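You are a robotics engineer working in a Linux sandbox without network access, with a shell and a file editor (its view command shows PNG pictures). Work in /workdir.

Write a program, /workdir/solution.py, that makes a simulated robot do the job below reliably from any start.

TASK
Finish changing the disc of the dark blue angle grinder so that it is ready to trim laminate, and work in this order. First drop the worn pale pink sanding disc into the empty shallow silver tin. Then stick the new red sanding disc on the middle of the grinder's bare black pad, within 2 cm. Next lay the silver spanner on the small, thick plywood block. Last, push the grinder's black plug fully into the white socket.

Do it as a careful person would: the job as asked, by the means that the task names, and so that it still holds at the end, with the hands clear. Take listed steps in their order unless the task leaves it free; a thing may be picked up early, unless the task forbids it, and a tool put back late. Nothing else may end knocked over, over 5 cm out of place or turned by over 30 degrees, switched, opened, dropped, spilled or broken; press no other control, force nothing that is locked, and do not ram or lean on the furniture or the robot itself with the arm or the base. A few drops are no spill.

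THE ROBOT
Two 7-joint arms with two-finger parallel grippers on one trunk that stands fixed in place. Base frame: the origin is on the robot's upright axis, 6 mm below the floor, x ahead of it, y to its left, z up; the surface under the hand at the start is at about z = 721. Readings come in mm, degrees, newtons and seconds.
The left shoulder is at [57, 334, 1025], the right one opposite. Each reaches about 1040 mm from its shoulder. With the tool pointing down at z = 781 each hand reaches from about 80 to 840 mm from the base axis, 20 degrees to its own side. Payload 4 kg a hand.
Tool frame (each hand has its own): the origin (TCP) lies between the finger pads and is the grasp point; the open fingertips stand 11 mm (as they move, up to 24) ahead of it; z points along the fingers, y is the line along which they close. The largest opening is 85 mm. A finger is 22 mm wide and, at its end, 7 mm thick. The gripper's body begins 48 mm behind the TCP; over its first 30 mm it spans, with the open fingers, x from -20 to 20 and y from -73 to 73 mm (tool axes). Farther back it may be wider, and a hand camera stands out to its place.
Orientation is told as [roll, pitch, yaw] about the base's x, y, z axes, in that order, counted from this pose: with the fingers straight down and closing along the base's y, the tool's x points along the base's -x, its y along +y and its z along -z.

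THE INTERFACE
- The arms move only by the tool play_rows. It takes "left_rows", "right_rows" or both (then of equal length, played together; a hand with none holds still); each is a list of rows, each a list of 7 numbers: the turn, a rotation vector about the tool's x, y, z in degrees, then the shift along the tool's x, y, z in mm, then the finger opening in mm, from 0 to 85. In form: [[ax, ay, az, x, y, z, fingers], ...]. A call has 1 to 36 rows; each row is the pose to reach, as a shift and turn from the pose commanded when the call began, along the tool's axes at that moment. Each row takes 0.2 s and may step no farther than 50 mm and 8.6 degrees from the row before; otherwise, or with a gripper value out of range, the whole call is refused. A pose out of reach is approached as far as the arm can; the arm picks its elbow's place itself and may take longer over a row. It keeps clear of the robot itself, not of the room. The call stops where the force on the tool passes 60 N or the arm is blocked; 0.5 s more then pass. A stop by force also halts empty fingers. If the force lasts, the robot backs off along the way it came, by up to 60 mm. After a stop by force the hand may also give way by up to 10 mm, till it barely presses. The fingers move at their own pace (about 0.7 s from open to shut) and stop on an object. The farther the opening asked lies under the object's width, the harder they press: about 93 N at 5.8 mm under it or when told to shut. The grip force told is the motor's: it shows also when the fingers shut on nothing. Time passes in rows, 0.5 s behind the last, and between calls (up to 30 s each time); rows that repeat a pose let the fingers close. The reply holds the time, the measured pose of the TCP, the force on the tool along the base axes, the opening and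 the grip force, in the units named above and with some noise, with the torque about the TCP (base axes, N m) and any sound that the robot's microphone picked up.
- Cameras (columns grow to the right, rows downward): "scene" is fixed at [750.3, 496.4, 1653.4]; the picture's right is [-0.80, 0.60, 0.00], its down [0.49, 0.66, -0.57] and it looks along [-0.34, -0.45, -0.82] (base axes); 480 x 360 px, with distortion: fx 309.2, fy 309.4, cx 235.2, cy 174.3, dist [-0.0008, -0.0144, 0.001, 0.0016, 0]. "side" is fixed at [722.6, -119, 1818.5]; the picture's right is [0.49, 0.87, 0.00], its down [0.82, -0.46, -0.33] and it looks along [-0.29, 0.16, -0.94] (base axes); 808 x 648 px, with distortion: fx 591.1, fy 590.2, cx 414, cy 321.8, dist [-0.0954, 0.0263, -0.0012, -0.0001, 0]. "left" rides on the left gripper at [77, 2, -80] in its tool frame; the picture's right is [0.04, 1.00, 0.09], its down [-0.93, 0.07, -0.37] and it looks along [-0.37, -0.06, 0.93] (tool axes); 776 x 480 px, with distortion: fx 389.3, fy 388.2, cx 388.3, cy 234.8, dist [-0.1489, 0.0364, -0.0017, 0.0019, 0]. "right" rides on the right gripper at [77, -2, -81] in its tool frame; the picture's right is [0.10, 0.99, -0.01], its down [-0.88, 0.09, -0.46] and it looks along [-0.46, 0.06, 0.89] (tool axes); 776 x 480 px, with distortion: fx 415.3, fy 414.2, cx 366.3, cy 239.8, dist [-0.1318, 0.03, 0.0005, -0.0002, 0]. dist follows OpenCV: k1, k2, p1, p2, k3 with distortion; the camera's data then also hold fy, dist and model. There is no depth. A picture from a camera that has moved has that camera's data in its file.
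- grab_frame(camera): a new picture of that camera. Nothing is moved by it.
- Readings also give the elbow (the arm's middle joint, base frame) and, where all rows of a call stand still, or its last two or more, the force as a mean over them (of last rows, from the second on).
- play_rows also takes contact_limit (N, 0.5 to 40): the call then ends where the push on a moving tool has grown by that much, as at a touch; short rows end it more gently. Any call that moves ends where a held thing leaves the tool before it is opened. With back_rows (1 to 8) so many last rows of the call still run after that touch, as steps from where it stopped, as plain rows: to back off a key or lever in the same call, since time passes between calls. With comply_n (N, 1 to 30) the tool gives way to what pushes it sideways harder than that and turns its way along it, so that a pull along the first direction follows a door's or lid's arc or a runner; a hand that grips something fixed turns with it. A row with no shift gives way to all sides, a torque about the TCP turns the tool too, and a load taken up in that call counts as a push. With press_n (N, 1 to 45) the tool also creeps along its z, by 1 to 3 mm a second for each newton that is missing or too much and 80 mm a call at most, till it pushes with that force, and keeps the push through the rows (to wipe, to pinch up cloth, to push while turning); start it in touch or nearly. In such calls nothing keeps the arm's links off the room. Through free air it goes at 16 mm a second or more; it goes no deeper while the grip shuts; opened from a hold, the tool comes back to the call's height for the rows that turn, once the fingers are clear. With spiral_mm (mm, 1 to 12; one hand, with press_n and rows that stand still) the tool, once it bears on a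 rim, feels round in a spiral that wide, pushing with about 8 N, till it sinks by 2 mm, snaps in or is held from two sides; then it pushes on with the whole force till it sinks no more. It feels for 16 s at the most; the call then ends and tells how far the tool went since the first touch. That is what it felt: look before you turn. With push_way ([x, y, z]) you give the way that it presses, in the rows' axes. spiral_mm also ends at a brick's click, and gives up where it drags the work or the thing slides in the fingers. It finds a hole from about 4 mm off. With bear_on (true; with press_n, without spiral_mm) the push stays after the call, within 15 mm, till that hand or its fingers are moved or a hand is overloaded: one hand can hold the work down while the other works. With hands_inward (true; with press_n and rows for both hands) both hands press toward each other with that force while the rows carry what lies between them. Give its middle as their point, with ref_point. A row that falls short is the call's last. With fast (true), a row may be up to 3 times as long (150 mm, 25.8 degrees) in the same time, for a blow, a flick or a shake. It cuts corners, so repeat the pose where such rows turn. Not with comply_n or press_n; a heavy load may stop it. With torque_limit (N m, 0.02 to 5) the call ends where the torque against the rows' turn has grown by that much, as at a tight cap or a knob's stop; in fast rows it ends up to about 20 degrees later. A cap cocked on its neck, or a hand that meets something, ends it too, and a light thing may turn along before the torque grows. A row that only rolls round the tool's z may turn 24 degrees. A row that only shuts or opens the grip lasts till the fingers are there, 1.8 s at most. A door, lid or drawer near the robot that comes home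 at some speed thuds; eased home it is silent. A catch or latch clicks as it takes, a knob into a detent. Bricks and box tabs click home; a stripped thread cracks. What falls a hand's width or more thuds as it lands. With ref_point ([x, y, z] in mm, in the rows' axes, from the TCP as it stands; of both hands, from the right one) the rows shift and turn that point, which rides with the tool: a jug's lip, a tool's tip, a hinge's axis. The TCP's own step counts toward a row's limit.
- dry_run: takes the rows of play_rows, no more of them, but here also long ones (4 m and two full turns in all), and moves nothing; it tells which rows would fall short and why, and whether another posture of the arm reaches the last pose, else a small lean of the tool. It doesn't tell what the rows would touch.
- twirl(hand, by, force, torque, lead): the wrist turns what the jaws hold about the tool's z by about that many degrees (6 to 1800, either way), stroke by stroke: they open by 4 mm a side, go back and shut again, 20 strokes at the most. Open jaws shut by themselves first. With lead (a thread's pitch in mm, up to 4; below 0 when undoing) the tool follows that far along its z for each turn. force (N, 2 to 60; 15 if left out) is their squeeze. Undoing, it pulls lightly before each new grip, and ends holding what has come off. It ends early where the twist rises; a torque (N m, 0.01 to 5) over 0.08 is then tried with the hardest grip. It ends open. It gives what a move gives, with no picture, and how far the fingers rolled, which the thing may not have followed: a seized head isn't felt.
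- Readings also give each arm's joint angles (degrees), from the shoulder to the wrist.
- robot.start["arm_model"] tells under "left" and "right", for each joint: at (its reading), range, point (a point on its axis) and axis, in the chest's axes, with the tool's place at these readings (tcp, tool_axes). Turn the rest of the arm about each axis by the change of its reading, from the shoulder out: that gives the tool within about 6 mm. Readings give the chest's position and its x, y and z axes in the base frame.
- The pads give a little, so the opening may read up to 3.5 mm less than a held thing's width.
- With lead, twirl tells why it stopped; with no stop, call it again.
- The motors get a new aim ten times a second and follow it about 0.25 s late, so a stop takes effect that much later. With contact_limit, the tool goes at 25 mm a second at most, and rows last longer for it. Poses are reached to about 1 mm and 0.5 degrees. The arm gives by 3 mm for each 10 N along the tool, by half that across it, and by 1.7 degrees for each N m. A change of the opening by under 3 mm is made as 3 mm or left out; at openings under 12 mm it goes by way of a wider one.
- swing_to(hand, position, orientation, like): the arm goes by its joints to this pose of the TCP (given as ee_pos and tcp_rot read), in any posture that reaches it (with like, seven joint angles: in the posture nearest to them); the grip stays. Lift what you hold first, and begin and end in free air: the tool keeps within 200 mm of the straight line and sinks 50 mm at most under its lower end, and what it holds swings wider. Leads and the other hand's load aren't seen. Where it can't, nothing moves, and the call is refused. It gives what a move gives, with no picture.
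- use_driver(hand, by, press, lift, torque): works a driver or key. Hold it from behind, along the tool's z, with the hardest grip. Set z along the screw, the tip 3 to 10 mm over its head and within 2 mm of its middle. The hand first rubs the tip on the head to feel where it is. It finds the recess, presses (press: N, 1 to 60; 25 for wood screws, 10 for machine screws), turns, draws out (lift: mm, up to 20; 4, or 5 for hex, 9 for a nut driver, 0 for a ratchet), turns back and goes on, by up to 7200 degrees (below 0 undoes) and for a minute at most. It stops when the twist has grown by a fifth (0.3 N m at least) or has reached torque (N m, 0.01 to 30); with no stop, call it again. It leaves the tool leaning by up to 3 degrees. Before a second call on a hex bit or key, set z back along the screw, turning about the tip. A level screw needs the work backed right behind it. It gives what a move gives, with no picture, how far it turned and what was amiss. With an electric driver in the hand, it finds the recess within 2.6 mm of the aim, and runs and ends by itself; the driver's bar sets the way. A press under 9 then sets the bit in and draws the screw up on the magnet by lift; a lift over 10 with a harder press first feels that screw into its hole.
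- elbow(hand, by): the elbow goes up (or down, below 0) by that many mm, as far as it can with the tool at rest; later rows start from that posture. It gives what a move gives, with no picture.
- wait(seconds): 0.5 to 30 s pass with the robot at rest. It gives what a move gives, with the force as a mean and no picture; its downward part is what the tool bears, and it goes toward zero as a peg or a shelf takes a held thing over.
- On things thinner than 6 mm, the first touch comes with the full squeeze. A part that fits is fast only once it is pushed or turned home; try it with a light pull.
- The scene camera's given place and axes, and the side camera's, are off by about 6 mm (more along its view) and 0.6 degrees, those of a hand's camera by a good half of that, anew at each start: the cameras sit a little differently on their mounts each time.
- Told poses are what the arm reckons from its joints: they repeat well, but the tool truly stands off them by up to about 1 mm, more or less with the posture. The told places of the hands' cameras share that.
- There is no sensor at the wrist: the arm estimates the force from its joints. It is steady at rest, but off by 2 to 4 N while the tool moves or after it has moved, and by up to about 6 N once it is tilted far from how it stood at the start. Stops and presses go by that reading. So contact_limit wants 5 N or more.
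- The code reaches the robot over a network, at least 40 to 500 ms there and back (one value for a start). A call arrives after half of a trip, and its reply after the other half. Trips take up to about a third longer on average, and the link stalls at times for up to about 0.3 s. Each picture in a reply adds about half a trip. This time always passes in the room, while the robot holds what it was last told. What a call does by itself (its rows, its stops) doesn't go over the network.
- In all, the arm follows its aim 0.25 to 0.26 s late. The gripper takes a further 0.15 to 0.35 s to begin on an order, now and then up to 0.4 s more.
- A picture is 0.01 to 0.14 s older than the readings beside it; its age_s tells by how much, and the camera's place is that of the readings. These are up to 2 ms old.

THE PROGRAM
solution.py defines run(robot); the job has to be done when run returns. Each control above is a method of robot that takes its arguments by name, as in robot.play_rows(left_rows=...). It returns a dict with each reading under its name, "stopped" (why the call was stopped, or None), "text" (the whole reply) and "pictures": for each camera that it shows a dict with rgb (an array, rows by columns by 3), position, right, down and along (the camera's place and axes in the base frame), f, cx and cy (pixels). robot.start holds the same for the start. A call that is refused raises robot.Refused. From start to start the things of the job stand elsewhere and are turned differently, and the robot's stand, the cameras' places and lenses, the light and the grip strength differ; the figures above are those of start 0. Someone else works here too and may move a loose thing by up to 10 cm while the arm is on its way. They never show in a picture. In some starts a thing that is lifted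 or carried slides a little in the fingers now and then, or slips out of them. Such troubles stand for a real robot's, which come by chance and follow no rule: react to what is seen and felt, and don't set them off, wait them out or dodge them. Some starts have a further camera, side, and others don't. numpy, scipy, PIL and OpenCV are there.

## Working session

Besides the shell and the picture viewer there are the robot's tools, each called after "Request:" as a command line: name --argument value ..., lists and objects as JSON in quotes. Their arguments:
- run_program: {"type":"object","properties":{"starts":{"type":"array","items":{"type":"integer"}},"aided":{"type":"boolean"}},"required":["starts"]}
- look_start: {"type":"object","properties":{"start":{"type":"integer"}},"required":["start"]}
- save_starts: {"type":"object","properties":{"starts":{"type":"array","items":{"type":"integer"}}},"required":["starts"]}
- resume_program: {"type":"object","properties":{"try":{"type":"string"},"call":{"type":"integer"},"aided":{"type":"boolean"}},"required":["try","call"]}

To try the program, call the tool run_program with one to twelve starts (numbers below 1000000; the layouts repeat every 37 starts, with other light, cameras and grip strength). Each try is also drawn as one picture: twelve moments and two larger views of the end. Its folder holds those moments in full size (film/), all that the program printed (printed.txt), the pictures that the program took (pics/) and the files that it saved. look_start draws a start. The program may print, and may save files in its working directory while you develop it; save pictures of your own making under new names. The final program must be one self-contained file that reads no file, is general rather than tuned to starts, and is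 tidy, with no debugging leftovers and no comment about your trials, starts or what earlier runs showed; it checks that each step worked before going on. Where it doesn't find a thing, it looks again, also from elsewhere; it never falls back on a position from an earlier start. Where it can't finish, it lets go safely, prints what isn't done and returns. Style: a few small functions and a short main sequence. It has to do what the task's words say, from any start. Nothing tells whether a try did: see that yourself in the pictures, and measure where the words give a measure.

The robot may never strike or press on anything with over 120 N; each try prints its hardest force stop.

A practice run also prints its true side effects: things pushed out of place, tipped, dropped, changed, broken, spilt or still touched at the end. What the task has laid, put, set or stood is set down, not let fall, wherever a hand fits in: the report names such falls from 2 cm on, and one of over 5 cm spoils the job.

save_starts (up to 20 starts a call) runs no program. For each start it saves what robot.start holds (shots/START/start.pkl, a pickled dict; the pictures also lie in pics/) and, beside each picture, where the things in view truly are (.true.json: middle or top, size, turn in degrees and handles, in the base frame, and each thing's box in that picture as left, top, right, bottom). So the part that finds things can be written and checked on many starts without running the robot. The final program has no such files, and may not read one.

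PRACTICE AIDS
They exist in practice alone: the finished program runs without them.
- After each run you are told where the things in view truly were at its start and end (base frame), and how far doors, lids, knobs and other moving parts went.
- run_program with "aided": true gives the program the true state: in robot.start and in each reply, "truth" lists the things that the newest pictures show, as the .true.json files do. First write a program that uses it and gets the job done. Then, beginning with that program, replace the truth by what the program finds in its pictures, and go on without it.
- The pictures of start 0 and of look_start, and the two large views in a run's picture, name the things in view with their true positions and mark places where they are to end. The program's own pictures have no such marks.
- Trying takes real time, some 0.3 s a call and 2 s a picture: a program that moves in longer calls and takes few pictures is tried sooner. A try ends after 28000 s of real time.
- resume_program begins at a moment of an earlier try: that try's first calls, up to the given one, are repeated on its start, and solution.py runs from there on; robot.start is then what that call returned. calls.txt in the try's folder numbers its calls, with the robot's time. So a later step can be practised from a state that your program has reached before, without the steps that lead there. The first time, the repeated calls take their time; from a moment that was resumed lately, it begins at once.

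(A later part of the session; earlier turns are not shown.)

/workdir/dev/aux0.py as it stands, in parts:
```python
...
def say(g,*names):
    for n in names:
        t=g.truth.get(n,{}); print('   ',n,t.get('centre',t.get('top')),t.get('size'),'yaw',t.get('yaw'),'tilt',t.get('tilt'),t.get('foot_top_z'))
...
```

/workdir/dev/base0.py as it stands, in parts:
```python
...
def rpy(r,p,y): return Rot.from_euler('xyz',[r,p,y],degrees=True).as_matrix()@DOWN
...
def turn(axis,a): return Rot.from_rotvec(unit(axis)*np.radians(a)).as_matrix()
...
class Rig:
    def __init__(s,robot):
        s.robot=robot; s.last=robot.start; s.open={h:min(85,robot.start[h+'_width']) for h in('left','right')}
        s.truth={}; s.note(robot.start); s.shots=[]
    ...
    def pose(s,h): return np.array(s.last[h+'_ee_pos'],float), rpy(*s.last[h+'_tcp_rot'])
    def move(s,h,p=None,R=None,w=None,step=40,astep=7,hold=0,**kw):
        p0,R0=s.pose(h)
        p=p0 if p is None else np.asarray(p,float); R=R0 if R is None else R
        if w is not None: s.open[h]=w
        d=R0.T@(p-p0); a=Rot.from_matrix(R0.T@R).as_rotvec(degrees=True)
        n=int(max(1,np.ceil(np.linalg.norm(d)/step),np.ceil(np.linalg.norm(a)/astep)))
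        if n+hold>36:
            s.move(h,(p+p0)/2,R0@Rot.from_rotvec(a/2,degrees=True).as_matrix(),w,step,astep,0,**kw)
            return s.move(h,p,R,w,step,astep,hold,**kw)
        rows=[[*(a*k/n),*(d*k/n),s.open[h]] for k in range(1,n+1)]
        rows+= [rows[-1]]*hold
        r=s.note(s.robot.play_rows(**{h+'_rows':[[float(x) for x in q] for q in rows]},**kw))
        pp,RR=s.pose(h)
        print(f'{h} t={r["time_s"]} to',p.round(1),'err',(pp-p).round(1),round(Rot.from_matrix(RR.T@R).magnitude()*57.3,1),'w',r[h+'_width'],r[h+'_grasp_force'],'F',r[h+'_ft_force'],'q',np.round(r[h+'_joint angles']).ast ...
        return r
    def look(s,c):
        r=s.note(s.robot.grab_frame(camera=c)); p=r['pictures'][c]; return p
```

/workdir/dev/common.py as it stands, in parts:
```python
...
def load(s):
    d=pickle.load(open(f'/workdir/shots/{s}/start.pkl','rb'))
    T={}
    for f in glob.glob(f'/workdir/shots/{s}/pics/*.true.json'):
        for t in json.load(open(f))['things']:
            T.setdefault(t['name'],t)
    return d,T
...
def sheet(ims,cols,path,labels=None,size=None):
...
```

```bash
cd /workdir; cat dev/common.py dev/pics.py; ls runs/011_start7 runs/011_start7/pics; cat runs/011_start7/calls.txt | cut -c1-200; cat runs/011_start7/printed.txt
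```

```text
import pickle, json, glob, os, numpy as np, cv2
def load(s):
    d=pickle.load(open(f'/workdir/shots/{s}/start.pkl','rb'))
    T={}
    for f in glob.glob(f'/workdir/shots/{s}/pics/*.true.json'):
        for t in json.load(open(f))['things']:
            T.setdefault(t['name'],t)
    return d,T
def starts():
    return sorted(int(os.path.basename(p)) for p in glob.glob('/workdir/shots/*'))
def sheet(ims,cols,path,labels=None,size=None):
    if size is None: size=(ims[0].shape[1],ims[0].shape[0])
    out=[]
    for i,im in enumerate(ims):
        im=cv2.resize(im,size,interpolation=cv2.INTER_AREA if im.shape[1]>size[0] else cv2.INTER_CUBIC).copy()
        if im.ndim==2: im=np.dstack([im]*3)
        if labels is not None: cv2.putText(im,str(labels[i]),(4,16),cv2.FONT_HERSHEY_SIMPLEX,0.55,(255,255,0),2)
        out.append(im)
    while len(out)%cols: out.append(np.zeros_like(out[0]))
    rows=[np.hstack(out[i:i+cols]) for i in range(0,len(out),cols)]
    cv2.imwrite(path,np.vstack(rows)[:,:,::-1])
def proj(p,P):
    P=np.atleast_2d(np.asarray(P,float))-p['position']
    x=P@p['right']; y=P@p['down']; z=P@p['along']
    x=x/z;y=y/z; k1,k2,p1,p2,k3=p['dist']; r=x*x+y*y
    s=1+k1*r+k2*r*r+k3*r**3
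    return np.c_[p['f']*(x*s+2*p1*x*y+p2*(r+2*x*x))+p['cx'], p['fy']*(y*s+p1*(r+2*y*y)+2*p2*x*y)+p['cy']]
def crop(p,P,half_mm,out=200):
    u,v=proj(p,P)[0]; z=(np.array(P)-p['position'])@p['along']; h=half_mm*p['f']/z
    s=out/(2*h); M=np.array([[s,0,out/2-s*u],[0,s,out/2-s*v]])
    return cv2.warpAffine(p['rgb'],M,(out,out),flags=cv2.INTER_CUBIC)
def ray(p,uv):
    K=np.array([[p['f'],0,p['cx']],[0,p['fy'],p['cy']],[0,0,1]])
    n=cv2.undistortPointsIter(np.array(uv,float).reshape(-1,1,2),K,np.array(p['dist'],float),None,None,(3,50,1e-9))[:,0]
    d=n[:,:1]*p['right']+n[:,1:]*p['down']+p['along']; return d/np.linalg.norm(d,axis=1)[:,None]
def tri(obs):
    A=np.zeros((3,3));b=np.zeros(3)
    for p,uv in obs:
        d=ray(p,uv)[0]; M=np.eye(3)-np.outer(d,d); A+=M; b+=M@p['position']
    return np.linalg.solve(A,b)
def onz(p,uv,z):
    d=ray(p,uv); return p['position']+d*((z-p['position'][2])/d[:,2:])
import sys
from common import *
run=sorted(glob.glob(f'/workdir/runs/{int(sys.argv[1]):03d}_*'))[0]
fs=[f for f in sorted(glob.glob(run+'/pics/*.png')) if not os.path.basename(f).startswith('000')]
a=int(sys.argv[2]) if len(sys.argv)>2 else 0; b=int(sys.argv[3]) if len(sys.argv)>3 else len(fs)
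cols=int(sys.argv[4]) if len(sys.argv)>4 else 3
print(len(fs),'pictures'); fs=fs[a:b]; w=min(776,1860//cols)
sheet([cv2.imread(f)[:,:,::-1] for f in fs],cols,'/tmp/a.png',[f'{a+i}:'+os.path.basename(f)[:-4] for i,f in enumerate(fs)],(w,w*480//776))
runs/011_start7:
calls.txt
film
film.png
pics
printed.txt
solution.py

runs/011_start7/pics:
000_left.json
000_left.png
000_right.json
000_right.png
000_scene.json
000_scene.png
000_side.json
000_side.png
004_right.json
004_right.png
007_right.json
007_right.png
010_right.json
010_right.png
013_right.json
013_right.png
017_right.json
017_right.png
019_scene.json
019_scene.png
021_scene.json
021_scene.png
023_scene.json
023_scene.png
026_right.json
026_right.png
1 1.2 s play_rows
2 2.4 s play_rows
3 4.4 s play_rows
4 4.5 s grab_frame
5 6.5 s play_rows
6 6.7 s grab_frame
7 8.3 s play_rows
8 11.5 s play_rows
9 11.6 s grab_frame
10 12.9 s play_rows
11 13.0 s grab_frame
12 13.8 s play_rows
13 31.4 s play_rows
14 31.5 s grab_frame
15 34.4 s play_rows
16 34.5 s grab_frame
17 37.4 s play_rows
18 37.5 s grab_frame
19 40.3 s play_rows
20 40.4 s grab_frame
21 43.2 s play_rows
22 44.4 s play_rows
23 44.5 s grab_frame
-176.0 4.0 -86.0
right t=1.2 to [ 476. -287.  924.] err [-0.8  0.  -0.3] 0.3 w 50.4 0.1 F [-2.0, 0.1, 0.5] q [-38  44 -74 101  45  71 134] 
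right t=2.4 to [ 476. -287.  854.] err [ 0.5  0.4 -0.1] 0.5 w 50.4 0.0 F [-1.5, -1.8, 0.9] q [-35  49 -68 107  52  62 130] 
right t=4.4 to [ 476. -287.  751.] err [ 0.4 -0.3  0.2] 0.2 w 50.4 0.0 F [-0.6, -0.8, -0.2] q [-30  58 -57 111  66  52 121] 
right t=6.5 to [ 476.4 -287.3  751.2] err [ 0.  -0.2  0.5] 0.1 w 33.3 89.7 F [-0.6, -0.8, 0.3] q [-30  58 -57 111  66  52 121] 
    grinder plug [476.0, -288.0, 724.0] [33.0, 37.0, 40.0] yaw -86.0 tilt 0 [704.0, 744.0]
right t=8.3 to [ 476.4 -287.5  851.7] err [-0.1 -1.   0.3] 0.1 w 33.3 90.0 F [-1.3, -1.1, -2.3] q [-35  50 -68 107  53  63 130] 
right t=11.5 to [ 424. -423.  843.] err [-0.3  1.4  0.2] 0.3 w 33.3 89.9 F [0.5, 0.6, -2.0] q [-48  36 -48 116  38  46  71] 
    grinder plug [424.0, -421.0, 815.0] [33.0, 37.0, 40.0] yaw -176.0 tilt 0 [795.0, 835.0]
right t=12.9 to [ 424. -423.  799.] err [-0.5  0.2 -1. ] 0.2 w 33.3 89.7 F [-1.0, 0.1, -0.3] q [-44  40 -42 118  44  39  66] 
    grinder plug [424.0, -422.0, 770.0] [33.0, 37.0, 40.0] yaw -176.0 tilt 0 [750.0, 790.0]
right t=13.8 to [ 426.  -423.8  798. ] err [ 0.7 -0.5  0.4] 0.5 w 33.3 89.9 F [-2.6, 0.2, -2.1] q [-44  40 -42 117  43  40  67] 
right t=31.4 to [ 426.7 -424.3  798.4] err [ 1.7  5.4 -6.8] 0.3 w 33.3 89.9 F [-4.4, -0.5, 6.9] q [-42  41 -41 117  44  38  66] 
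   extra {'stopped': None, 'the right tool went since the first touch': [1.8, 5.2, 0.0]}
    grinder plug [429.0, -419.0, 763.0] [33.0, 37.0, 40.0] yaw -176.0 tilt 0 [743.0, 783.0]
right t=34.4 to [ 428.4 -418.9  791.6] err [ 1.4 -0.5 -0.1] 0.2 w 33.3 89.4 F [-6.6, 1.1, 27.5] q [-42  41 -41 117  44  38  66] 
   extra {'stopped': None}
    grinder plug [430.0, -419.0, 763.0] [33.0, 37.0, 40.0] yaw -176.0 tilt 0 [743.0, 783.0]
right t=37.4 to [ 429.8 -419.4  791.5] err [0.1 0.1 0. ] 0.1 w 33.3 90.4 F [-7.9, -0.1, 37.3] q [-42  41 -41 117  44  38  66] 
   extra {'stopped': None}
    grinder plug [430.0, -419.0, 763.0] [33.0, 37.0, 40.0] yaw -175.0 tilt 0 [743.0, 783.0]
right t=40.3 to [ 429.9 -419.3  791.5] err [0.1 0.  0. ] 0.1 w 33.3 89.7 F [-8.0, -0.6, 42.0] q [-42  41 -41 117  44  38  66] 
   extra {'stopped': None}
    grinder plug [430.0, -419.0, 763.0] [33.0, 37.0, 40.0] yaw -175.0 tilt 0 [743.0, 783.0]
right t=43.2 to [ 430.  -419.3  791.5] err [0.9 0.2 0. ] 0.1 w 60.0 0.2 F [-2.0, -0.6, -0.5] q [-42  41 -41 117  44  38  66] 
right t=44.4 to [ 430.9 -419.1  871.5] err [ -1.7  -1.  -17.7] 0.4 w 60.0 0.1 F [-2.1, 0.0, -1.9] q [-48  35 -49 114  35  47  74] 
    grinder plug [382.0, -274.0, 719.0] [33.0, 37.0, 40.0] yaw -73.0 tilt 44 [691.0, 747.0]
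    socket [424.0, -423.0, 732.0] [84.0, 84.0, 22.0] yaw 94.0 tilt 0 [721.0, 743.0]
```

```bash
cd /workdir/dev; python3 -c "
from common import *
ims=[cv2.imread(f'/workdir/runs/011_start7/pics/{n}_right.png')[:,:,::-1] for n in ('010','013','017','026')]
sheet(ims,2,'/tmp/a.png')
"; cat /workdir/shots/7/pics/000_right.true.json | python3 -c "
import json,sys
d=json.load(sys.stdin)
print(d.keys())
for t in d['things']:
    if 'plug' in t['name'] or 'socket' in t['name'] or 'cord' in t['name']: print(t)
print({k:v for k,v in d.items() if k!='things'})
"
```

```text
dict_keys(['time_s', 'things'])
{'name': 'grinder plug', 'centre': [476.0, -287.0, 724.0], 'size': [33.0, 37.0, 40.0], 'yaw': -86.0, 'tilt': 0, 'foot_top_z': [704.0, 743.0], 'box': [314, 75, 357, 138]}
{'name': 'socket', 'centre': [424.0, -423.0, 732.0], 'size': [84.0, 84.0, 22.0], 'yaw': 94.0, 'tilt': 0, 'foot_top_z': [721.0, 743.0], 'box': [101, 0, 227, 113]}
{'name': 'grinder cord', 'centre': [392.0, 220.0, 710.0], 'corners': [[351.0, 871.0, 706.0], [387.0, -476.0, 729.0], [489.0, -454.0, 710.0], [384.0, 877.0, 706.0]], 'top_z': 735.0, 'box': [85, -19, 811, 159]}
{'time_s': 0.0}
```

View /tmp/a.png

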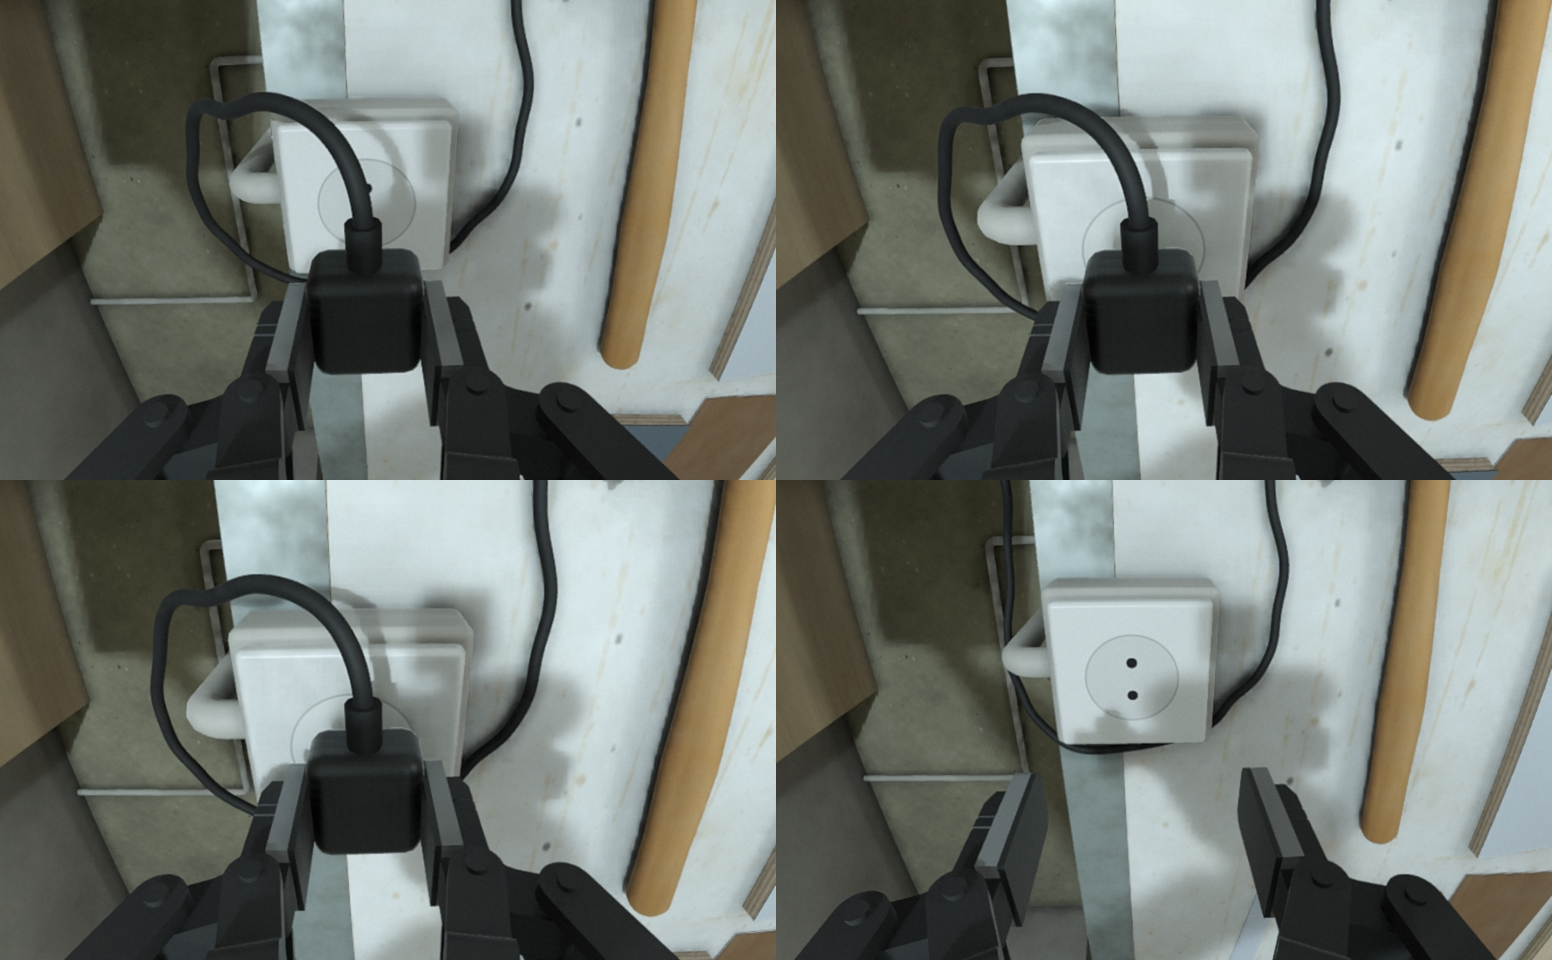

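```bash
cd /workdir/dev; cat > e5.py <<'E'
def snd(r): print('   extra',{k:v for k,v in r.items() if not k.startswith(('left_','right_','chest','truth','pict','text','time','right joints'))})
def run(robot):
    g=Rig(robot)
    p,R=g.pose('right')
    # show the plug's underside to the left camera
    g.move('right',[450,-300,900],R)
    R2=turn([1,0,0],80)@R
    g.move('right',[450,-200,900],R2); say(g,'grinder plug')
    g.move('left',[430,50,1000],rpy(0,0,0))
    g.move('left',[430,-90,930],turn([1,0,0],-75)@rpy(0,0,0)); g.look('left'); say(g,'grinder plug')
    g.move('left',[400,-100,980],turn([1,0,0],-55)@rpy(0,0,0)); g.look('left'); say(g,'grinder plug')
E
cat base0.py kin0.py aux0.py e5.py > ../solution.py
```

```text
(no output)
```

Request:
resume_program --try "011_start7" --call 8 --aided true

```text
start 7: the program ran to its end; ended at 22 s after 7 calls; force stops 0; side effects: grinder plug was not pressed home; picture: runs/012_start7/film.png
truly, at the start (base frame, mm): used sanding disc middle [538.0, -132.0, 814.0], turned 94.0 degrees; shallow tin middle [771.0, -134.0, 727.0], turned 3.0 degrees; new coarse disc middle [516.0, 48.0, 766.0], turned 94.0 degrees; grinder pad face top [668.0, 332.0, 797.0], turned 94.0 degrees; spanner middle [701.0, 16.0, 707.0], turned -135.0 degrees; plywood block middle [478.0, 222.0, 711.0], turned -168.0 degrees; grinder plug middle [476.0, -287.0, 724.0], turned -86.0 degrees; socket middle [424.0, -423.0, 732.0], turned 94.0 degrees; glue spreader middle [701.0, 212.0, 941.0], turned 116.0 degrees; wood stain tin middle [556.0, -126.0, 758.0], turned 94.0 degrees; claw hammer middle [584.0, -413.0, 717.0], turned 101.0 degrees; small wax polish tin middle [516.0, 48.0, 735.0], turned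 94.0 degrees; grinder cord middle [392.0, 220.0, 710.0]; cut-off glue bottle middle [701.0, 212.0, 822.0], turned 91.0 degrees; amber screw tub middle [717.0, -248.0, 740.0], turned 64.0 degrees; laminate chip middle [673.0, -308.0, 704.0], turned 176.0 degrees
truly, at the end (base frame, mm): used sanding disc middle [538.0, -132.0, 814.0], turned 94.0 degrees; shallow tin middle [771.0, -134.0, 727.0], turned 3.0 degrees; new coarse disc middle [516.0, 48.0, 766.0], turned 94.0 degrees; grinder pad face top [668.0, 332.0, 797.0], turned 94.0 degrees; spanner middle [701.0, 16.0, 707.0], turned -135.0 degrees; plywood block middle [478.0, 222.0, 711.0], turned -168.0 degrees; grinder plug middle [392.0, -272.0, 720.0], turned -81.0 degrees; socket middle [424.0, -423.0, 732.0], turned 94.0 degrees; wood stain tin middle [556.0, -126.0, 758.0], turned 94.0 degrees; claw hammer middle [584.0, -413.0, 717.0], turned 101.0 degrees; small wax polish tin middle [516.0, 48.0, 735.0], turned 94.0 degrees; laminate chip middle [673.0, -308.0, 704.0], turned 176.0 degrees; amber screw tub middle [717.0, -248.0, 740.0], turned 64.0 degrees; grinder cord middle [388.0, 215.0, 705.0]; glue spreader middle [701.0, 212.0, 941.0], turned 116.0 degrees; white drawer front middle [763.0, -454.0, 711.0], turned 99.0 degrees
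right t=13.4 to [ 450. -300.  900.] err [-0.1 -0.2 -0.2] 0.4 w 33.6 0.0 F [-0.7, -0.4, -0.6] q [-32  32 -53 108  31  56  59] 
right t=16.4 to [ 450. -200.  900.] err [ 0.4 -0.3 -0.6] 0.3 w 33.6 0.0 F [0.1, -0.5, -3.1] q [-65  92 -76 108   8  46 102] 
    grinder plug [392.0, -272.0, 720.0] [33.0, 37.0, 40.0] yaw -81.0 tilt 43 [691.0, 748.0]
left t=17.6 to [ 430.   50. 1000.] err [ 0.1  0.1 -0.3] 0.2 w 85.1 0.0 F [-0.4, 0.1, -1.4] q [ 13  28 -38  84  18  74 127] 
left t=20.6 to [430. -90. 930.] err [ 0.3 -0.4  0.8] 0.3 w 85.1 0.0 F [-2.1, -1.7, -2.0] q [-25  83 -77 116  15  -1 164] 
    grinder plug [392.0, -272.0, 720.0] [33.0, 37.0, 40.0] yaw -81.0 tilt 43 [691.0, 748.0]
left t=21.9 to [ 400. -100.  980.] err [-0.2  0.3 -0.5] 0.2 w 85.1 0.1 F [-1.8, -1.9, 0.4] q [-16  49 -71 113   2  10 147] 
    grinder plug [392.0, -272.0, 720.0] [33.0, 37.0, 40.0] yaw -81.0 tilt 43 [691.0, 748.0]
```

```bash
cd /workdir/dev; sed -i "s/    g=Rig(robot)$/    g=Rig(robot); g.open['right']=0/" e5.py; cat base0.py kin0.py aux0.py e5.py > ../solution.py
```

```text
(no output)
```

Request:
resume_program --try "011_start7" --call 8 --aided true

```text
start 7: the program ran to its end; ended at 23 s after 7 calls; force stops 0; side effects: grinder plug is still touched; picture: runs/013_start7/film.png
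truly, at the start (base frame, mm): used sanding disc middle [538.0, -132.0, 814.0], turned 94.0 degrees; shallow tin middle [771.0, -134.0, 727.0], turned 3.0 degrees; new coarse disc middle [516.0, 48.0, 766.0], turned 94.0 degrees; grinder pad face top [668.0, 332.0, 797.0], turned 94.0 degrees; spanner middle [701.0, 16.0, 707.0], turned -135.0 degrees; plywood block middle [478.0, 222.0, 711.0], turned -168.0 degrees; grinder plug middle [476.0, -287.0, 724.0], turned -86.0 degrees; socket middle [424.0, -423.0, 732.0], turned 94.0 degrees; glue spreader middle [701.0, 212.0, 941.0], turned 116.0 degrees; wood stain tin middle [556.0, -126.0, 758.0], turned 94.0 degrees; claw hammer middle [584.0, -413.0, 717.0], turned 101.0 degrees; small wax polish tin middle [516.0, 48.0, 735.0], turned 94.0 degrees; grinder cord middle [392.0, 220.0, 710.0]; cut-off glue bottle middle [701.0, 212.0, 822.0], turned 91.0 degrees; amber screw tub middle [717.0, -248.0, 740.0], turned 64.0 degrees; laminate chip middle [673.0, -308.0, 704.0], turned 176.0 degrees
truly, at the end (base frame, mm): used sanding disc middle [538.0, -132.0, 814.0], turned 94.0 degrees; shallow tin middle [771.0, -134.0, 727.0], turned 3.0 degrees; new coarse disc middle [516.0, 48.0, 766.0], turned 94.0 degrees; grinder pad face top [668.0, 332.0, 797.0], turned 94.0 degrees; spanner middle [701.0, 16.0, 707.0], turned -135.0 degrees; plywood block middle [478.0, 222.0, 711.0], turned -168.0 degrees; grinder plug middle [450.0, -171.0, 896.0], turned -179.0 degrees; socket middle [424.0, -423.0, 732.0], turned 94.0 degrees; wood stain tin middle [556.0, -126.0, 758.0], turned 94.0 degrees; claw hammer middle [584.0, -413.0, 717.0], turned 101.0 degrees; small wax polish tin middle [516.0, 48.0, 735.0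], turned 94.0 degrees; laminate chip middle [673.0, -308.0, 704.0], turned 176.0 degrees; amber screw tub middle [717.0, -248.0, 740.0], turned 64.0 degrees; grinder cord middle [380.0, 240.0, 734.0]; glue spreader middle [701.0, 212.0, 941.0], turned 116.0 degrees; white drawer front middle [763.0, -454.0, 711.0], turned 99.0 degrees
right t=13.6 to [ 450. -300.  900.] err [ 0.3 -1.5 -1.7] 0.1 w 33.3 90.1 F [-1.1, -1.3, -2.6] q [-32  32 -53 108  31  55  59] 
right t=17.4 to [ 450. -200.  900.] err [-0.1  0.9  1.1] 0.1 w 33.3 90.2 F [1.3, -0.2, -3.6] q [-65  92 -76 108   8  45 102] 
    grinder plug [450.0, -171.0, 896.0] [33.0, 37.0, 40.0] yaw -179.0 tilt 79 [873.0, 919.0]
left t=18.8 to [ 430.   50. 1000.] err [-0.1 -0.5 -0.1] 0.1 w 85.1 0.0 F [-1.5, 1.3, -0.6] q [ 13  28 -38  84  18  74 127] 
left t=21.6 to [430. -90. 930.] err [-0.2  0.6  0.8] 0.2 w 85.1 0.1 F [-3.1, -1.2, -0.6] q [-25  83 -77 117  12  -1 167] 
    grinder plug [450.0, -171.0, 896.0] [33.0, 37.0, 40.0] yaw -179.0 tilt 79 [873.0, 919.0]
left t=23.1 to [ 400. -100.  980.] err [0.1 0.1 0. ] 0.1 w 85.1 0.2 F [-1.9, -1.7, 0.2] q [-16  49 -72 113   6  10 144] 
    grinder plug [450.0, -171.0, 896.0] [33.0, 37.0, 40.0] yaw -179.0 tilt 79 [873.0, 919.0]
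```

```bash
cd /workdir/dev; python3 pics.py 13 0 2 2
```

```text
2 pictures
```

View /tmp/a.png

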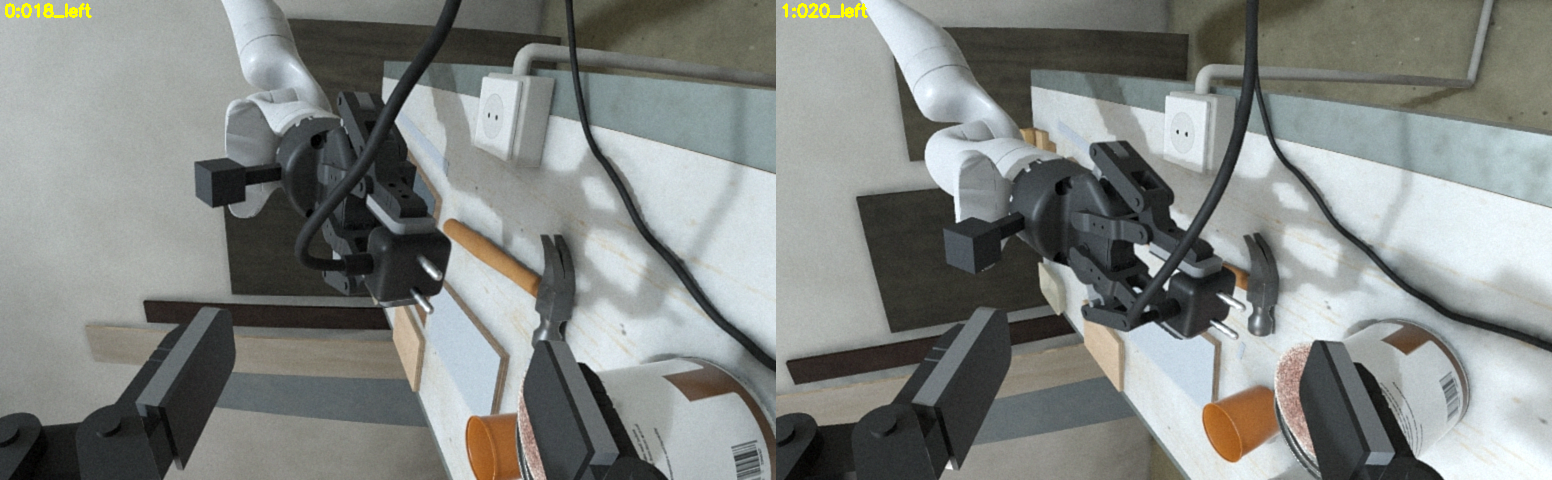

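```bash
cd /workdir/dev; cat > e6.py <<'E'
def snd(r): print('   extra',{k:v for k,v in r.items() if not k.startswith(('left_','right_','chest','truth','pict','text','time','right joints'))})
def run(robot):
    g=Rig(robot); g.open['right']=0; g.look('scene')
    S=g.truth['socket']; C=np.array(S['centre'])+[0,0,11]; psi2=4
    g.move('right',C+[0,0,100],rpy(0,0,psi2),step=20); g.look('right'); say(g,'grinder plug')
    g.move('right',C+[0,0,56],rpy(0,0,psi2),step=20); g.look('right'); say(g,'grinder plug')
    d=C-np.array(g.truth['grinder plug']['centre']); d[2]=0
    g.move('right',g.pose('right')[0]+np.clip(d,-8,8)+[2.5,0,0],rpy(0,0,psi2))
    r=g.move('right',hold=5,press_n=20,spiral_mm=5); print(r['text'][-600:]); snd(r); g.look('right'); say(g,'grinder plug')
    for f in (28,36,45):
        snd(g.move('right',hold=10,press_n=f)); g.look('scene'); say(g,'grinder plug')
    g.move('right',w=60,hold=2); g.move('right',g.pose('right')[0]+[0,0,80]); g.look('right'); say(g,'grinder plug','socket')
E
cat base0.py kin0.py aux0.py e6.py > ../solution.py
```

```text
(no output)
```

Request:
resume_program --try "011_start7" --call 8 --aided true

```text
start 7: the program ran to its end; ended at 36 s after 17 calls; force stops 0; side effects: none; picture: runs/014_start7/film.png
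truly, at the start (base frame, mm): used sanding disc middle [538.0, -132.0, 814.0], turned 94.0 degrees; shallow tin middle [771.0, -134.0, 727.0], turned 3.0 degrees; new coarse disc middle [516.0, 48.0, 766.0], turned 94.0 degrees; grinder pad face top [668.0, 332.0, 797.0], turned 94.0 degrees; spanner middle [701.0, 16.0, 707.0], turned -135.0 degrees; plywood block middle [478.0, 222.0, 711.0], turned -168.0 degrees; grinder plug middle [476.0, -287.0, 724.0], turned -86.0 degrees; socket middle [424.0, -423.0, 732.0], turned 94.0 degrees; glue spreader middle [701.0, 212.0, 941.0], turned 116.0 degrees; wood stain tin middle [556.0, -126.0, 758.0], turned 94.0 degrees; claw hammer middle [584.0, -413.0, 717.0], turned 101.0 degrees; small wax polish tin middle [516.0, 48.0, 735.0], turned 94.0 degrees; grinder cord middle [392.0, 220.0, 710.0]; cut-off glue bottle middle [701.0, 212.0, 822.0], turned 91.0 degrees; amber screw tub middle [717.0, -248.0, 740.0], turned 64.0 degrees; laminate chip middle [673.0, -308.0, 704.0], turned 176.0 degrees
truly, at the end (base frame, mm): used sanding disc middle [538.0, -132.0, 814.0], turned 94.0 degrees; shallow tin middle [771.0, -134.0, 727.0], turned 3.0 degrees; new coarse disc middle [516.0, 48.0, 766.0], turned 94.0 degrees; grinder pad face top [668.0, 332.0, 797.0], turned 94.0 degrees; spanner middle [701.0, 16.0, 707.0], turned -135.0 degrees; plywood block middle [478.0, 222.0, 711.0], turned -168.0 degrees; grinder plug middle [424.0, -423.0, 746.0], turned -86.0 degrees; socket middle [424.0, -423.0, 732.0], turned 94.0 degrees; claw hammer middle [584.0, -413.0, 717.0], turned 101.0 degrees; glue spreader middle [701.0, 212.0, 941.0], turned 116.0 degrees; laminate chip middle [673.0, -308.0, 704.0], turned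 176.0 degrees; wood stain tin middle [556.0, -126.0, 758.0], turned 94.0 degrees; small wax polish tin middle [516.0, 48.0, 735.0], turned 94.0 degrees; amber screw tub middle [717.0, -248.0, 740.0], turned 64.0 degrees; grinder cord middle [391.0, 201.0, 709.0]; white drawer front middle [763.0, -454.0, 711.0], turned 99.0 degrees
0.7, -0.6] q [-55  53 -65 117  62  55 140] 
right t=22.6 to [ 427.2 -423.1  798.7] err [ -3.    0.  -19.6] 0.5 w 33.3 89.8 F [-0.6, 1.0, 0.2] q [-54  55 -63 118  64  53 138] stopped in row 6 (right hand): it sank and bears again, or is held from two sides; the com
_ft_force: [-0.6, 1.0, 0.2]
right_mean force: [-1.36, 0.95, 7.12]
right_ft_torque: [-0.14, -0.22, 0.15]
right_width: 33.3
right_grasp_force: 89.8
right_joint angles: [-54.4, 54.6, -62.6, 117.9, 64.5, 52.8, 138.3]
right_elbow: [251.1, -611.0, 1273.1]
right joints allow a turn about the tool's z of: [360.0, -40.0]
the right tool went since the first touch: [-3.4, 0.2, -12.5]
chest position: [0.1, 0.2, 1024.7]
chest axes: [[1.0, 0.0, 0.0], [0.0, 1.0, 0.0], [0.0, 0.0, 1.0]]
stopped in row 6 (right hand): it sank and bears again, or is held from two sides; the commanded pose is now the measured one
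   extra {'stopped': 'stopped in row 6 (right hand): it sank and bears again, or is held from two sides; the commanded pose is now the measured one', 'the right tool went since the first touch': [-3.4, 0.2, -12.5], 'stopped in row 6 (right hand)': 'it sank and bears again, or is held from two sides; the commanded pose is now the measured one'}
    grinder plug [424.0, -423.0, 751.0] [33.0, 37.0, 40.0] yaw -86.0 tilt 1 [731.0, 771.0]
right t=25.6 to [ 424.2 -423.1  779.1] err [ 0.   0.1 -4.9] 0.2 w 33.3 89.8 F [-6.3, 0.5, 27.8] q [-54  55 -62 118  65  52 138] 
   extra {'stopped': None, 'heard': 'snap'}
    grinder plug [424.0, -423.0, 746.0] [33.0, 37.0, 40.0] yaw -86.0 tilt 0 [726.0, 766.0]
right t=28.6 to [ 424.2 -423.   774.2] err [-0.1  0.2 -0.2] 0.4 w 33.3 89.9 F [-10.3, -2.1, 36.1] q [-54  55 -62 118  66  52 137] 
   extra {'stopped': None}
    grinder plug [424.0, -423.0, 746.0] [33.0, 37.0, 40.0] yaw -86.0 tilt 0 [726.0, 766.0]
right t=31.5 to [ 424.1 -422.8  774. ] err [-0.1  0.  -0.1] 0.3 w 33.3 89.4 F [-12.9, 2.4, 48.1] q [-54  55 -61 118  66  52 137] 
   extra {'stopped': None}
    grinder plug [424.0, -423.0, 746.0] [33.0, 37.0, 40.0] yaw -86.0 tilt 0 [726.0, 766.0]
right t=34.3 to [ 424.  -422.8  773.9] err [ 0.  -0.1  0. ] 0.1 w 60.0 0.0 F [-1.1, -0.2, -0.1] q [-54  54 -61 119  66  51 137] 
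right t=35.5 to [ 424.  -422.9  853.9] err [  0.4  -0.4 -18.5] 0.6 w 60.0 0.0 F [-1.0, -0.2, -2.4] q [-58  49 -69 115  55  58 145] 
    grinder plug [424.0, -423.0, 746.0] [33.0, 37.0, 40.0] yaw -86.0 tilt 0 [726.0, 766.0]
    socket [424.0, -423.0, 732.0] [84.0, 84.0, 22.0] yaw 94.0 tilt 0 [721.0, 743.0]
```

```bash
cd /workdir/dev; python3 - <<'E'
s=open('base0.py').read()
s=s.replace("        print(f'{h} t=","        if s.verbose: print(f'{h} t=").replace("s.robot=robot;","s.robot=robot; s.verbose=True;")
open('base0.py','w').write(s)
E
cat > e7.py <<'E'
def run(robot):
    g=Rig(robot); g.open['right']=0; g.look('scene'); g.verbose=False
    S=g.truth['socket']; C=np.array(S['centre'])+[0,0,11]
    def trial(psi,dy,tx,ty,off,sp=6,home=False):
        R=turn([1,0,0],tx)@turn([0,1,0],ty)@rpy(0,0,psi+dy)
        tip=C+[*off,6]
        g.move('right',tip-R[:,2]*48.3+[0,0,20],R); g.move('right',tip-R[:,2]*48.3,R); g.move('right',tip-R[:,2]*48.3,R)
        t0=g.last['time_s']; way=[float(x) for x in R.T@[0,0,-1]]
        r=g.move('right',hold=5,press_n=12,spiral_mm=sp,push_way=way)
        print((psi,dy,tx,ty,off),'dt %.1f'%(r['time_s']-t0),r.get('the right tool went since the first touch'),r.get('heard'),r['right_ft_force'],r['right_ft_torque'],(r['stopped'] or '')[30:70])
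        if home:
            r=g.move('right',hold=10,press_n=42,push_way=way); g.look('scene'); print(r.get('heard'),r['right_ft_force']); say(g,'grinder plug')
        r=g.move('right',g.pose('right')[0]+[0,0,45],step=10)
        if r['stopped']: print(r['stopped'])
        if home: g.look('scene'); say(g,'grinder plug'); print(g.pose('right')[0])
    g.move('right',C+[0,0,100],rpy(0,0,4),step=20)
    for a in [(4,0,0,0,(0,0)),(4,5,0,0,(0,0)),(4,10,0,0,(0,0)),(4,-14,0,0,(0,0)),(4,5,0,0,(2,-2)),(4,0,0,0,(0,4.5)),(4,0,0,0,(-5,3),9),(4,0,5,0,(1,1)),(4,0,0,5,(1,1)),(4,0,-10,0,(1,1)),(4,0,0,-10,(1,1))]:
        trial(*a)
    g.move('right',C+[0,0,100],rpy(0,0,-86),step=20);g.move('right',C+[0,0,100],rpy(0,0,-176),step=20)
    trial(-176,3,4,4,(1,1),6,True)
    g.look('right')
E
cat base0.py kin0.py aux0.py e7.py > ../solution.py
```

```text
(no output)
```

Request:
resume_program --try "011_start7" --call 8 --aided true

```text
start 7: the program ran to its end; ended at 216 s after 68 calls; force stops 0; side effects: grinder plug is still touched; picture: runs/015_start7/film.png
truly, at the start (base frame, mm): used sanding disc middle [538.0, -132.0, 814.0], turned 94.0 degrees; shallow tin middle [771.0, -134.0, 727.0], turned 3.0 degrees; new coarse disc middle [516.0, 48.0, 766.0], turned 94.0 degrees; grinder pad face top [668.0, 332.0, 797.0], turned 94.0 degrees; spanner middle [701.0, 16.0, 707.0], turned -135.0 degrees; plywood block middle [478.0, 222.0, 711.0], turned -168.0 degrees; grinder plug middle [476.0, -287.0, 724.0], turned -86.0 degrees; socket middle [424.0, -423.0, 732.0], turned 94.0 degrees; glue spreader middle [701.0, 212.0, 941.0], turned 116.0 degrees; wood stain tin middle [556.0, -126.0, 758.0], turned 94.0 degrees; claw hammer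 middle [584.0, -413.0, 717.0], turned 101.0 degrees; small wax polish tin middle [516.0, 48.0, 735.0], turned 94.0 degrees; grinder cord middle [392.0, 220.0, 710.0]; cut-off glue bottle middle [701.0, 212.0, 822.0], turned 91.0 degrees; amber screw tub middle [717.0, -248.0, 740.0], turned 64.0 degrees; laminate chip middle [673.0, -308.0, 704.0], turned 176.0 degrees
truly, at the end (base frame, mm): used sanding disc middle [538.0, -132.0, 814.0], turned 94.0 degrees; shallow tin middle [771.0, -134.0, 727.0], turned 3.0 degrees; new coarse disc middle [516.0, 48.0, 766.0], turned 94.0 degrees; grinder pad face top [668.0, 332.0, 797.0], turned 94.0 degrees; spanner middle [701.0, 16.0, 707.0], turned -135.0 degrees; plywood block middle [478.0, 222.0, 711.0], turned -168.0 degrees; grinder plug middle [425.0, -424.0, 784.0], turned 94.0 degrees; socket middle [424.0, -423.0, 732.0], turned 94.0 degrees; claw hammer middle [584.0, -413.0, 717.0], turned 101.0 degrees; laminate chip middle [673.0, -308.0, 704.0], turned 176.0 degrees; glue spreader middle [701.0, 212.0, 941.0], turned 116.0 degrees; wood stain tin middle [556.0, -126.0, 758.0], turned 94.0 degrees; small wax polish tin middle [516.0, 48.0, 735.0], turned 94.0 degrees; amber screw tub middle [717.0, -248.0, 740.0], turned 64.0 degrees; white drawer front middle [763.0, -454.0, 711.0], turned 99.0 degrees; grinder cord middle [394.0, 207.0, 713.0]
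(4, 0, 0, 0, (0, 0)) dt 5.0 [0.1, 0.1, -6.1] None [-1.7, -0.2, 1.1] [-0.01, -0.17, 0.0]  it sank and bears again, or is held fro
(4, 5, 0, 0, (0, 0)) dt 8.4 [-1.1, 1.1, -0.3] None [-0.4, 0.2, -1.2] [-0.05, -0.19, -0.08]  it sank and bears again, or is held fro
(4, 10, 0, 0, (0, 0)) dt 8.0 [-9.3, 2.1, 0.7] None [-0.7, -0.9, -1.3] [0.15, -0.11, 0.04]  it sank and bears again, or is held fro
(4, -14, 0, 0, (0, 0)) dt 17.4 [0.8, 6.3, 0.3] None [-4.6, -0.8, 7.9] [0.01, -0.36, -0.03] 
(4, 5, 0, 0, (2, -2)) dt 15.3 [-1.9, 3.3, -11.6] None [-2.2, -0.1, 0.6] [-0.21, -0.35, -0.01]  it sank and bears again, or is held fro
(4, 0, 0, 0, (0, 4.5)) dt 6.1 [-0.8, -3.5, -11.5] None [-1.3, 0.4, 0.8] [-0.1, -0.22, 0.06]  it sank and bears again, or is held fro
(4, 0, 0, 0, (-5, 3)) dt 7.6 [4.8, -1.4, -11.2] None [-1.3, -0.2, 0.4] [-0.12, -0.25, 0.08]  it sank and bears again, or is held fro
(4, 0, 5, 0, (1, 1)) dt 10.4 [0.9, 1.2, -1.7] None [-1.3, -0.9, -0.6] [0.07, 0.03, 0.01]  it sank and bears again, or is held fro
(4, 0, 0, 5, (1, 1)) dt 18.0 [-1.9, 1.0, -2.4] None [10.4, -4.3, 3.5] [-0.12, -0.63, -0.11] 
(4, 0, -10, 0, (1, 1)) dt 17.8 [-0.2, -0.1, -0.2] None [-3.2, -1.6, 3.2] [0.23, -0.19, 0.06] 
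(4, 0, 0, -10, (1, 1)) dt 17.9 [1.0, -0.9, -0.6] None [-11.7, 7.4, 8.7] [0.32, 0.71, -0.45] 
(-176, 3, 4, 4, (1, 1)) dt 9.6 [-1.6, 0.4, -6.2] None [-1.8, -0.6, -0.5] [0.07, -0.32, -0.03]  it sank and bears again, or is held fro
None [-10.1, 1.4, 41.2]
    grinder plug [425.0, -424.0, 757.0] [33.0, 37.0, 40.0] yaw 94.0 tilt 6 [735.0, 779.0]
    grinder plug [425.0, -424.0, 784.0] [33.0, 37.0, 40.0] yaw 94.0 tilt 6 [762.0, 807.0]
[ 427.  -426.6  812.2]
```

```bash
cat /workdir/runs/015_start7/printed.txt | head -8
```

```text
(4, 0, 0, 0, (0, 0)) dt 5.0 [0.1, 0.1, -6.1] None [-1.7, -0.2, 1.1] [-0.01, -0.17, 0.0]  it sank and bears again, or is held fro
(4, 5, 0, 0, (0, 0)) dt 8.4 [-1.1, 1.1, -0.3] None [-0.4, 0.2, -1.2] [-0.05, -0.19, -0.08]  it sank and bears again, or is held fro
(4, 10, 0, 0, (0, 0)) dt 8.0 [-9.3, 2.1, 0.7] None [-0.7, -0.9, -1.3] [0.15, -0.11, 0.04]  it sank and bears again, or is held fro
(4, -14, 0, 0, (0, 0)) dt 17.4 [0.8, 6.3, 0.3] None [-4.6, -0.8, 7.9] [0.01, -0.36, -0.03] 
(4, 5, 0, 0, (2, -2)) dt 15.3 [-1.9, 3.3, -11.6] None [-2.2, -0.1, 0.6] [-0.21, -0.35, -0.01]  it sank and bears again, or is held fro
(4, 0, 0, 0, (0, 4.5)) dt 6.1 [-0.8, -3.5, -11.5] None [-1.3, 0.4, 0.8] [-0.1, -0.22, 0.06]  it sank and bears again, or is held fro
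(4, 0, 0, 0, (-5, 3)) dt 7.6 [4.8, -1.4, -11.2] None [-1.3, -0.2, 0.4] [-0.12, -0.25, 0.08]  it sank and bears again, or is held fro
(4, 0, 5, 0, (1, 1)) dt 10.4 [0.9, 1.2, -1.7] None [-1.3, -0.9, -0.6] [0.07, 0.03, 0.01]  it sank and bears again, or is held fro
```

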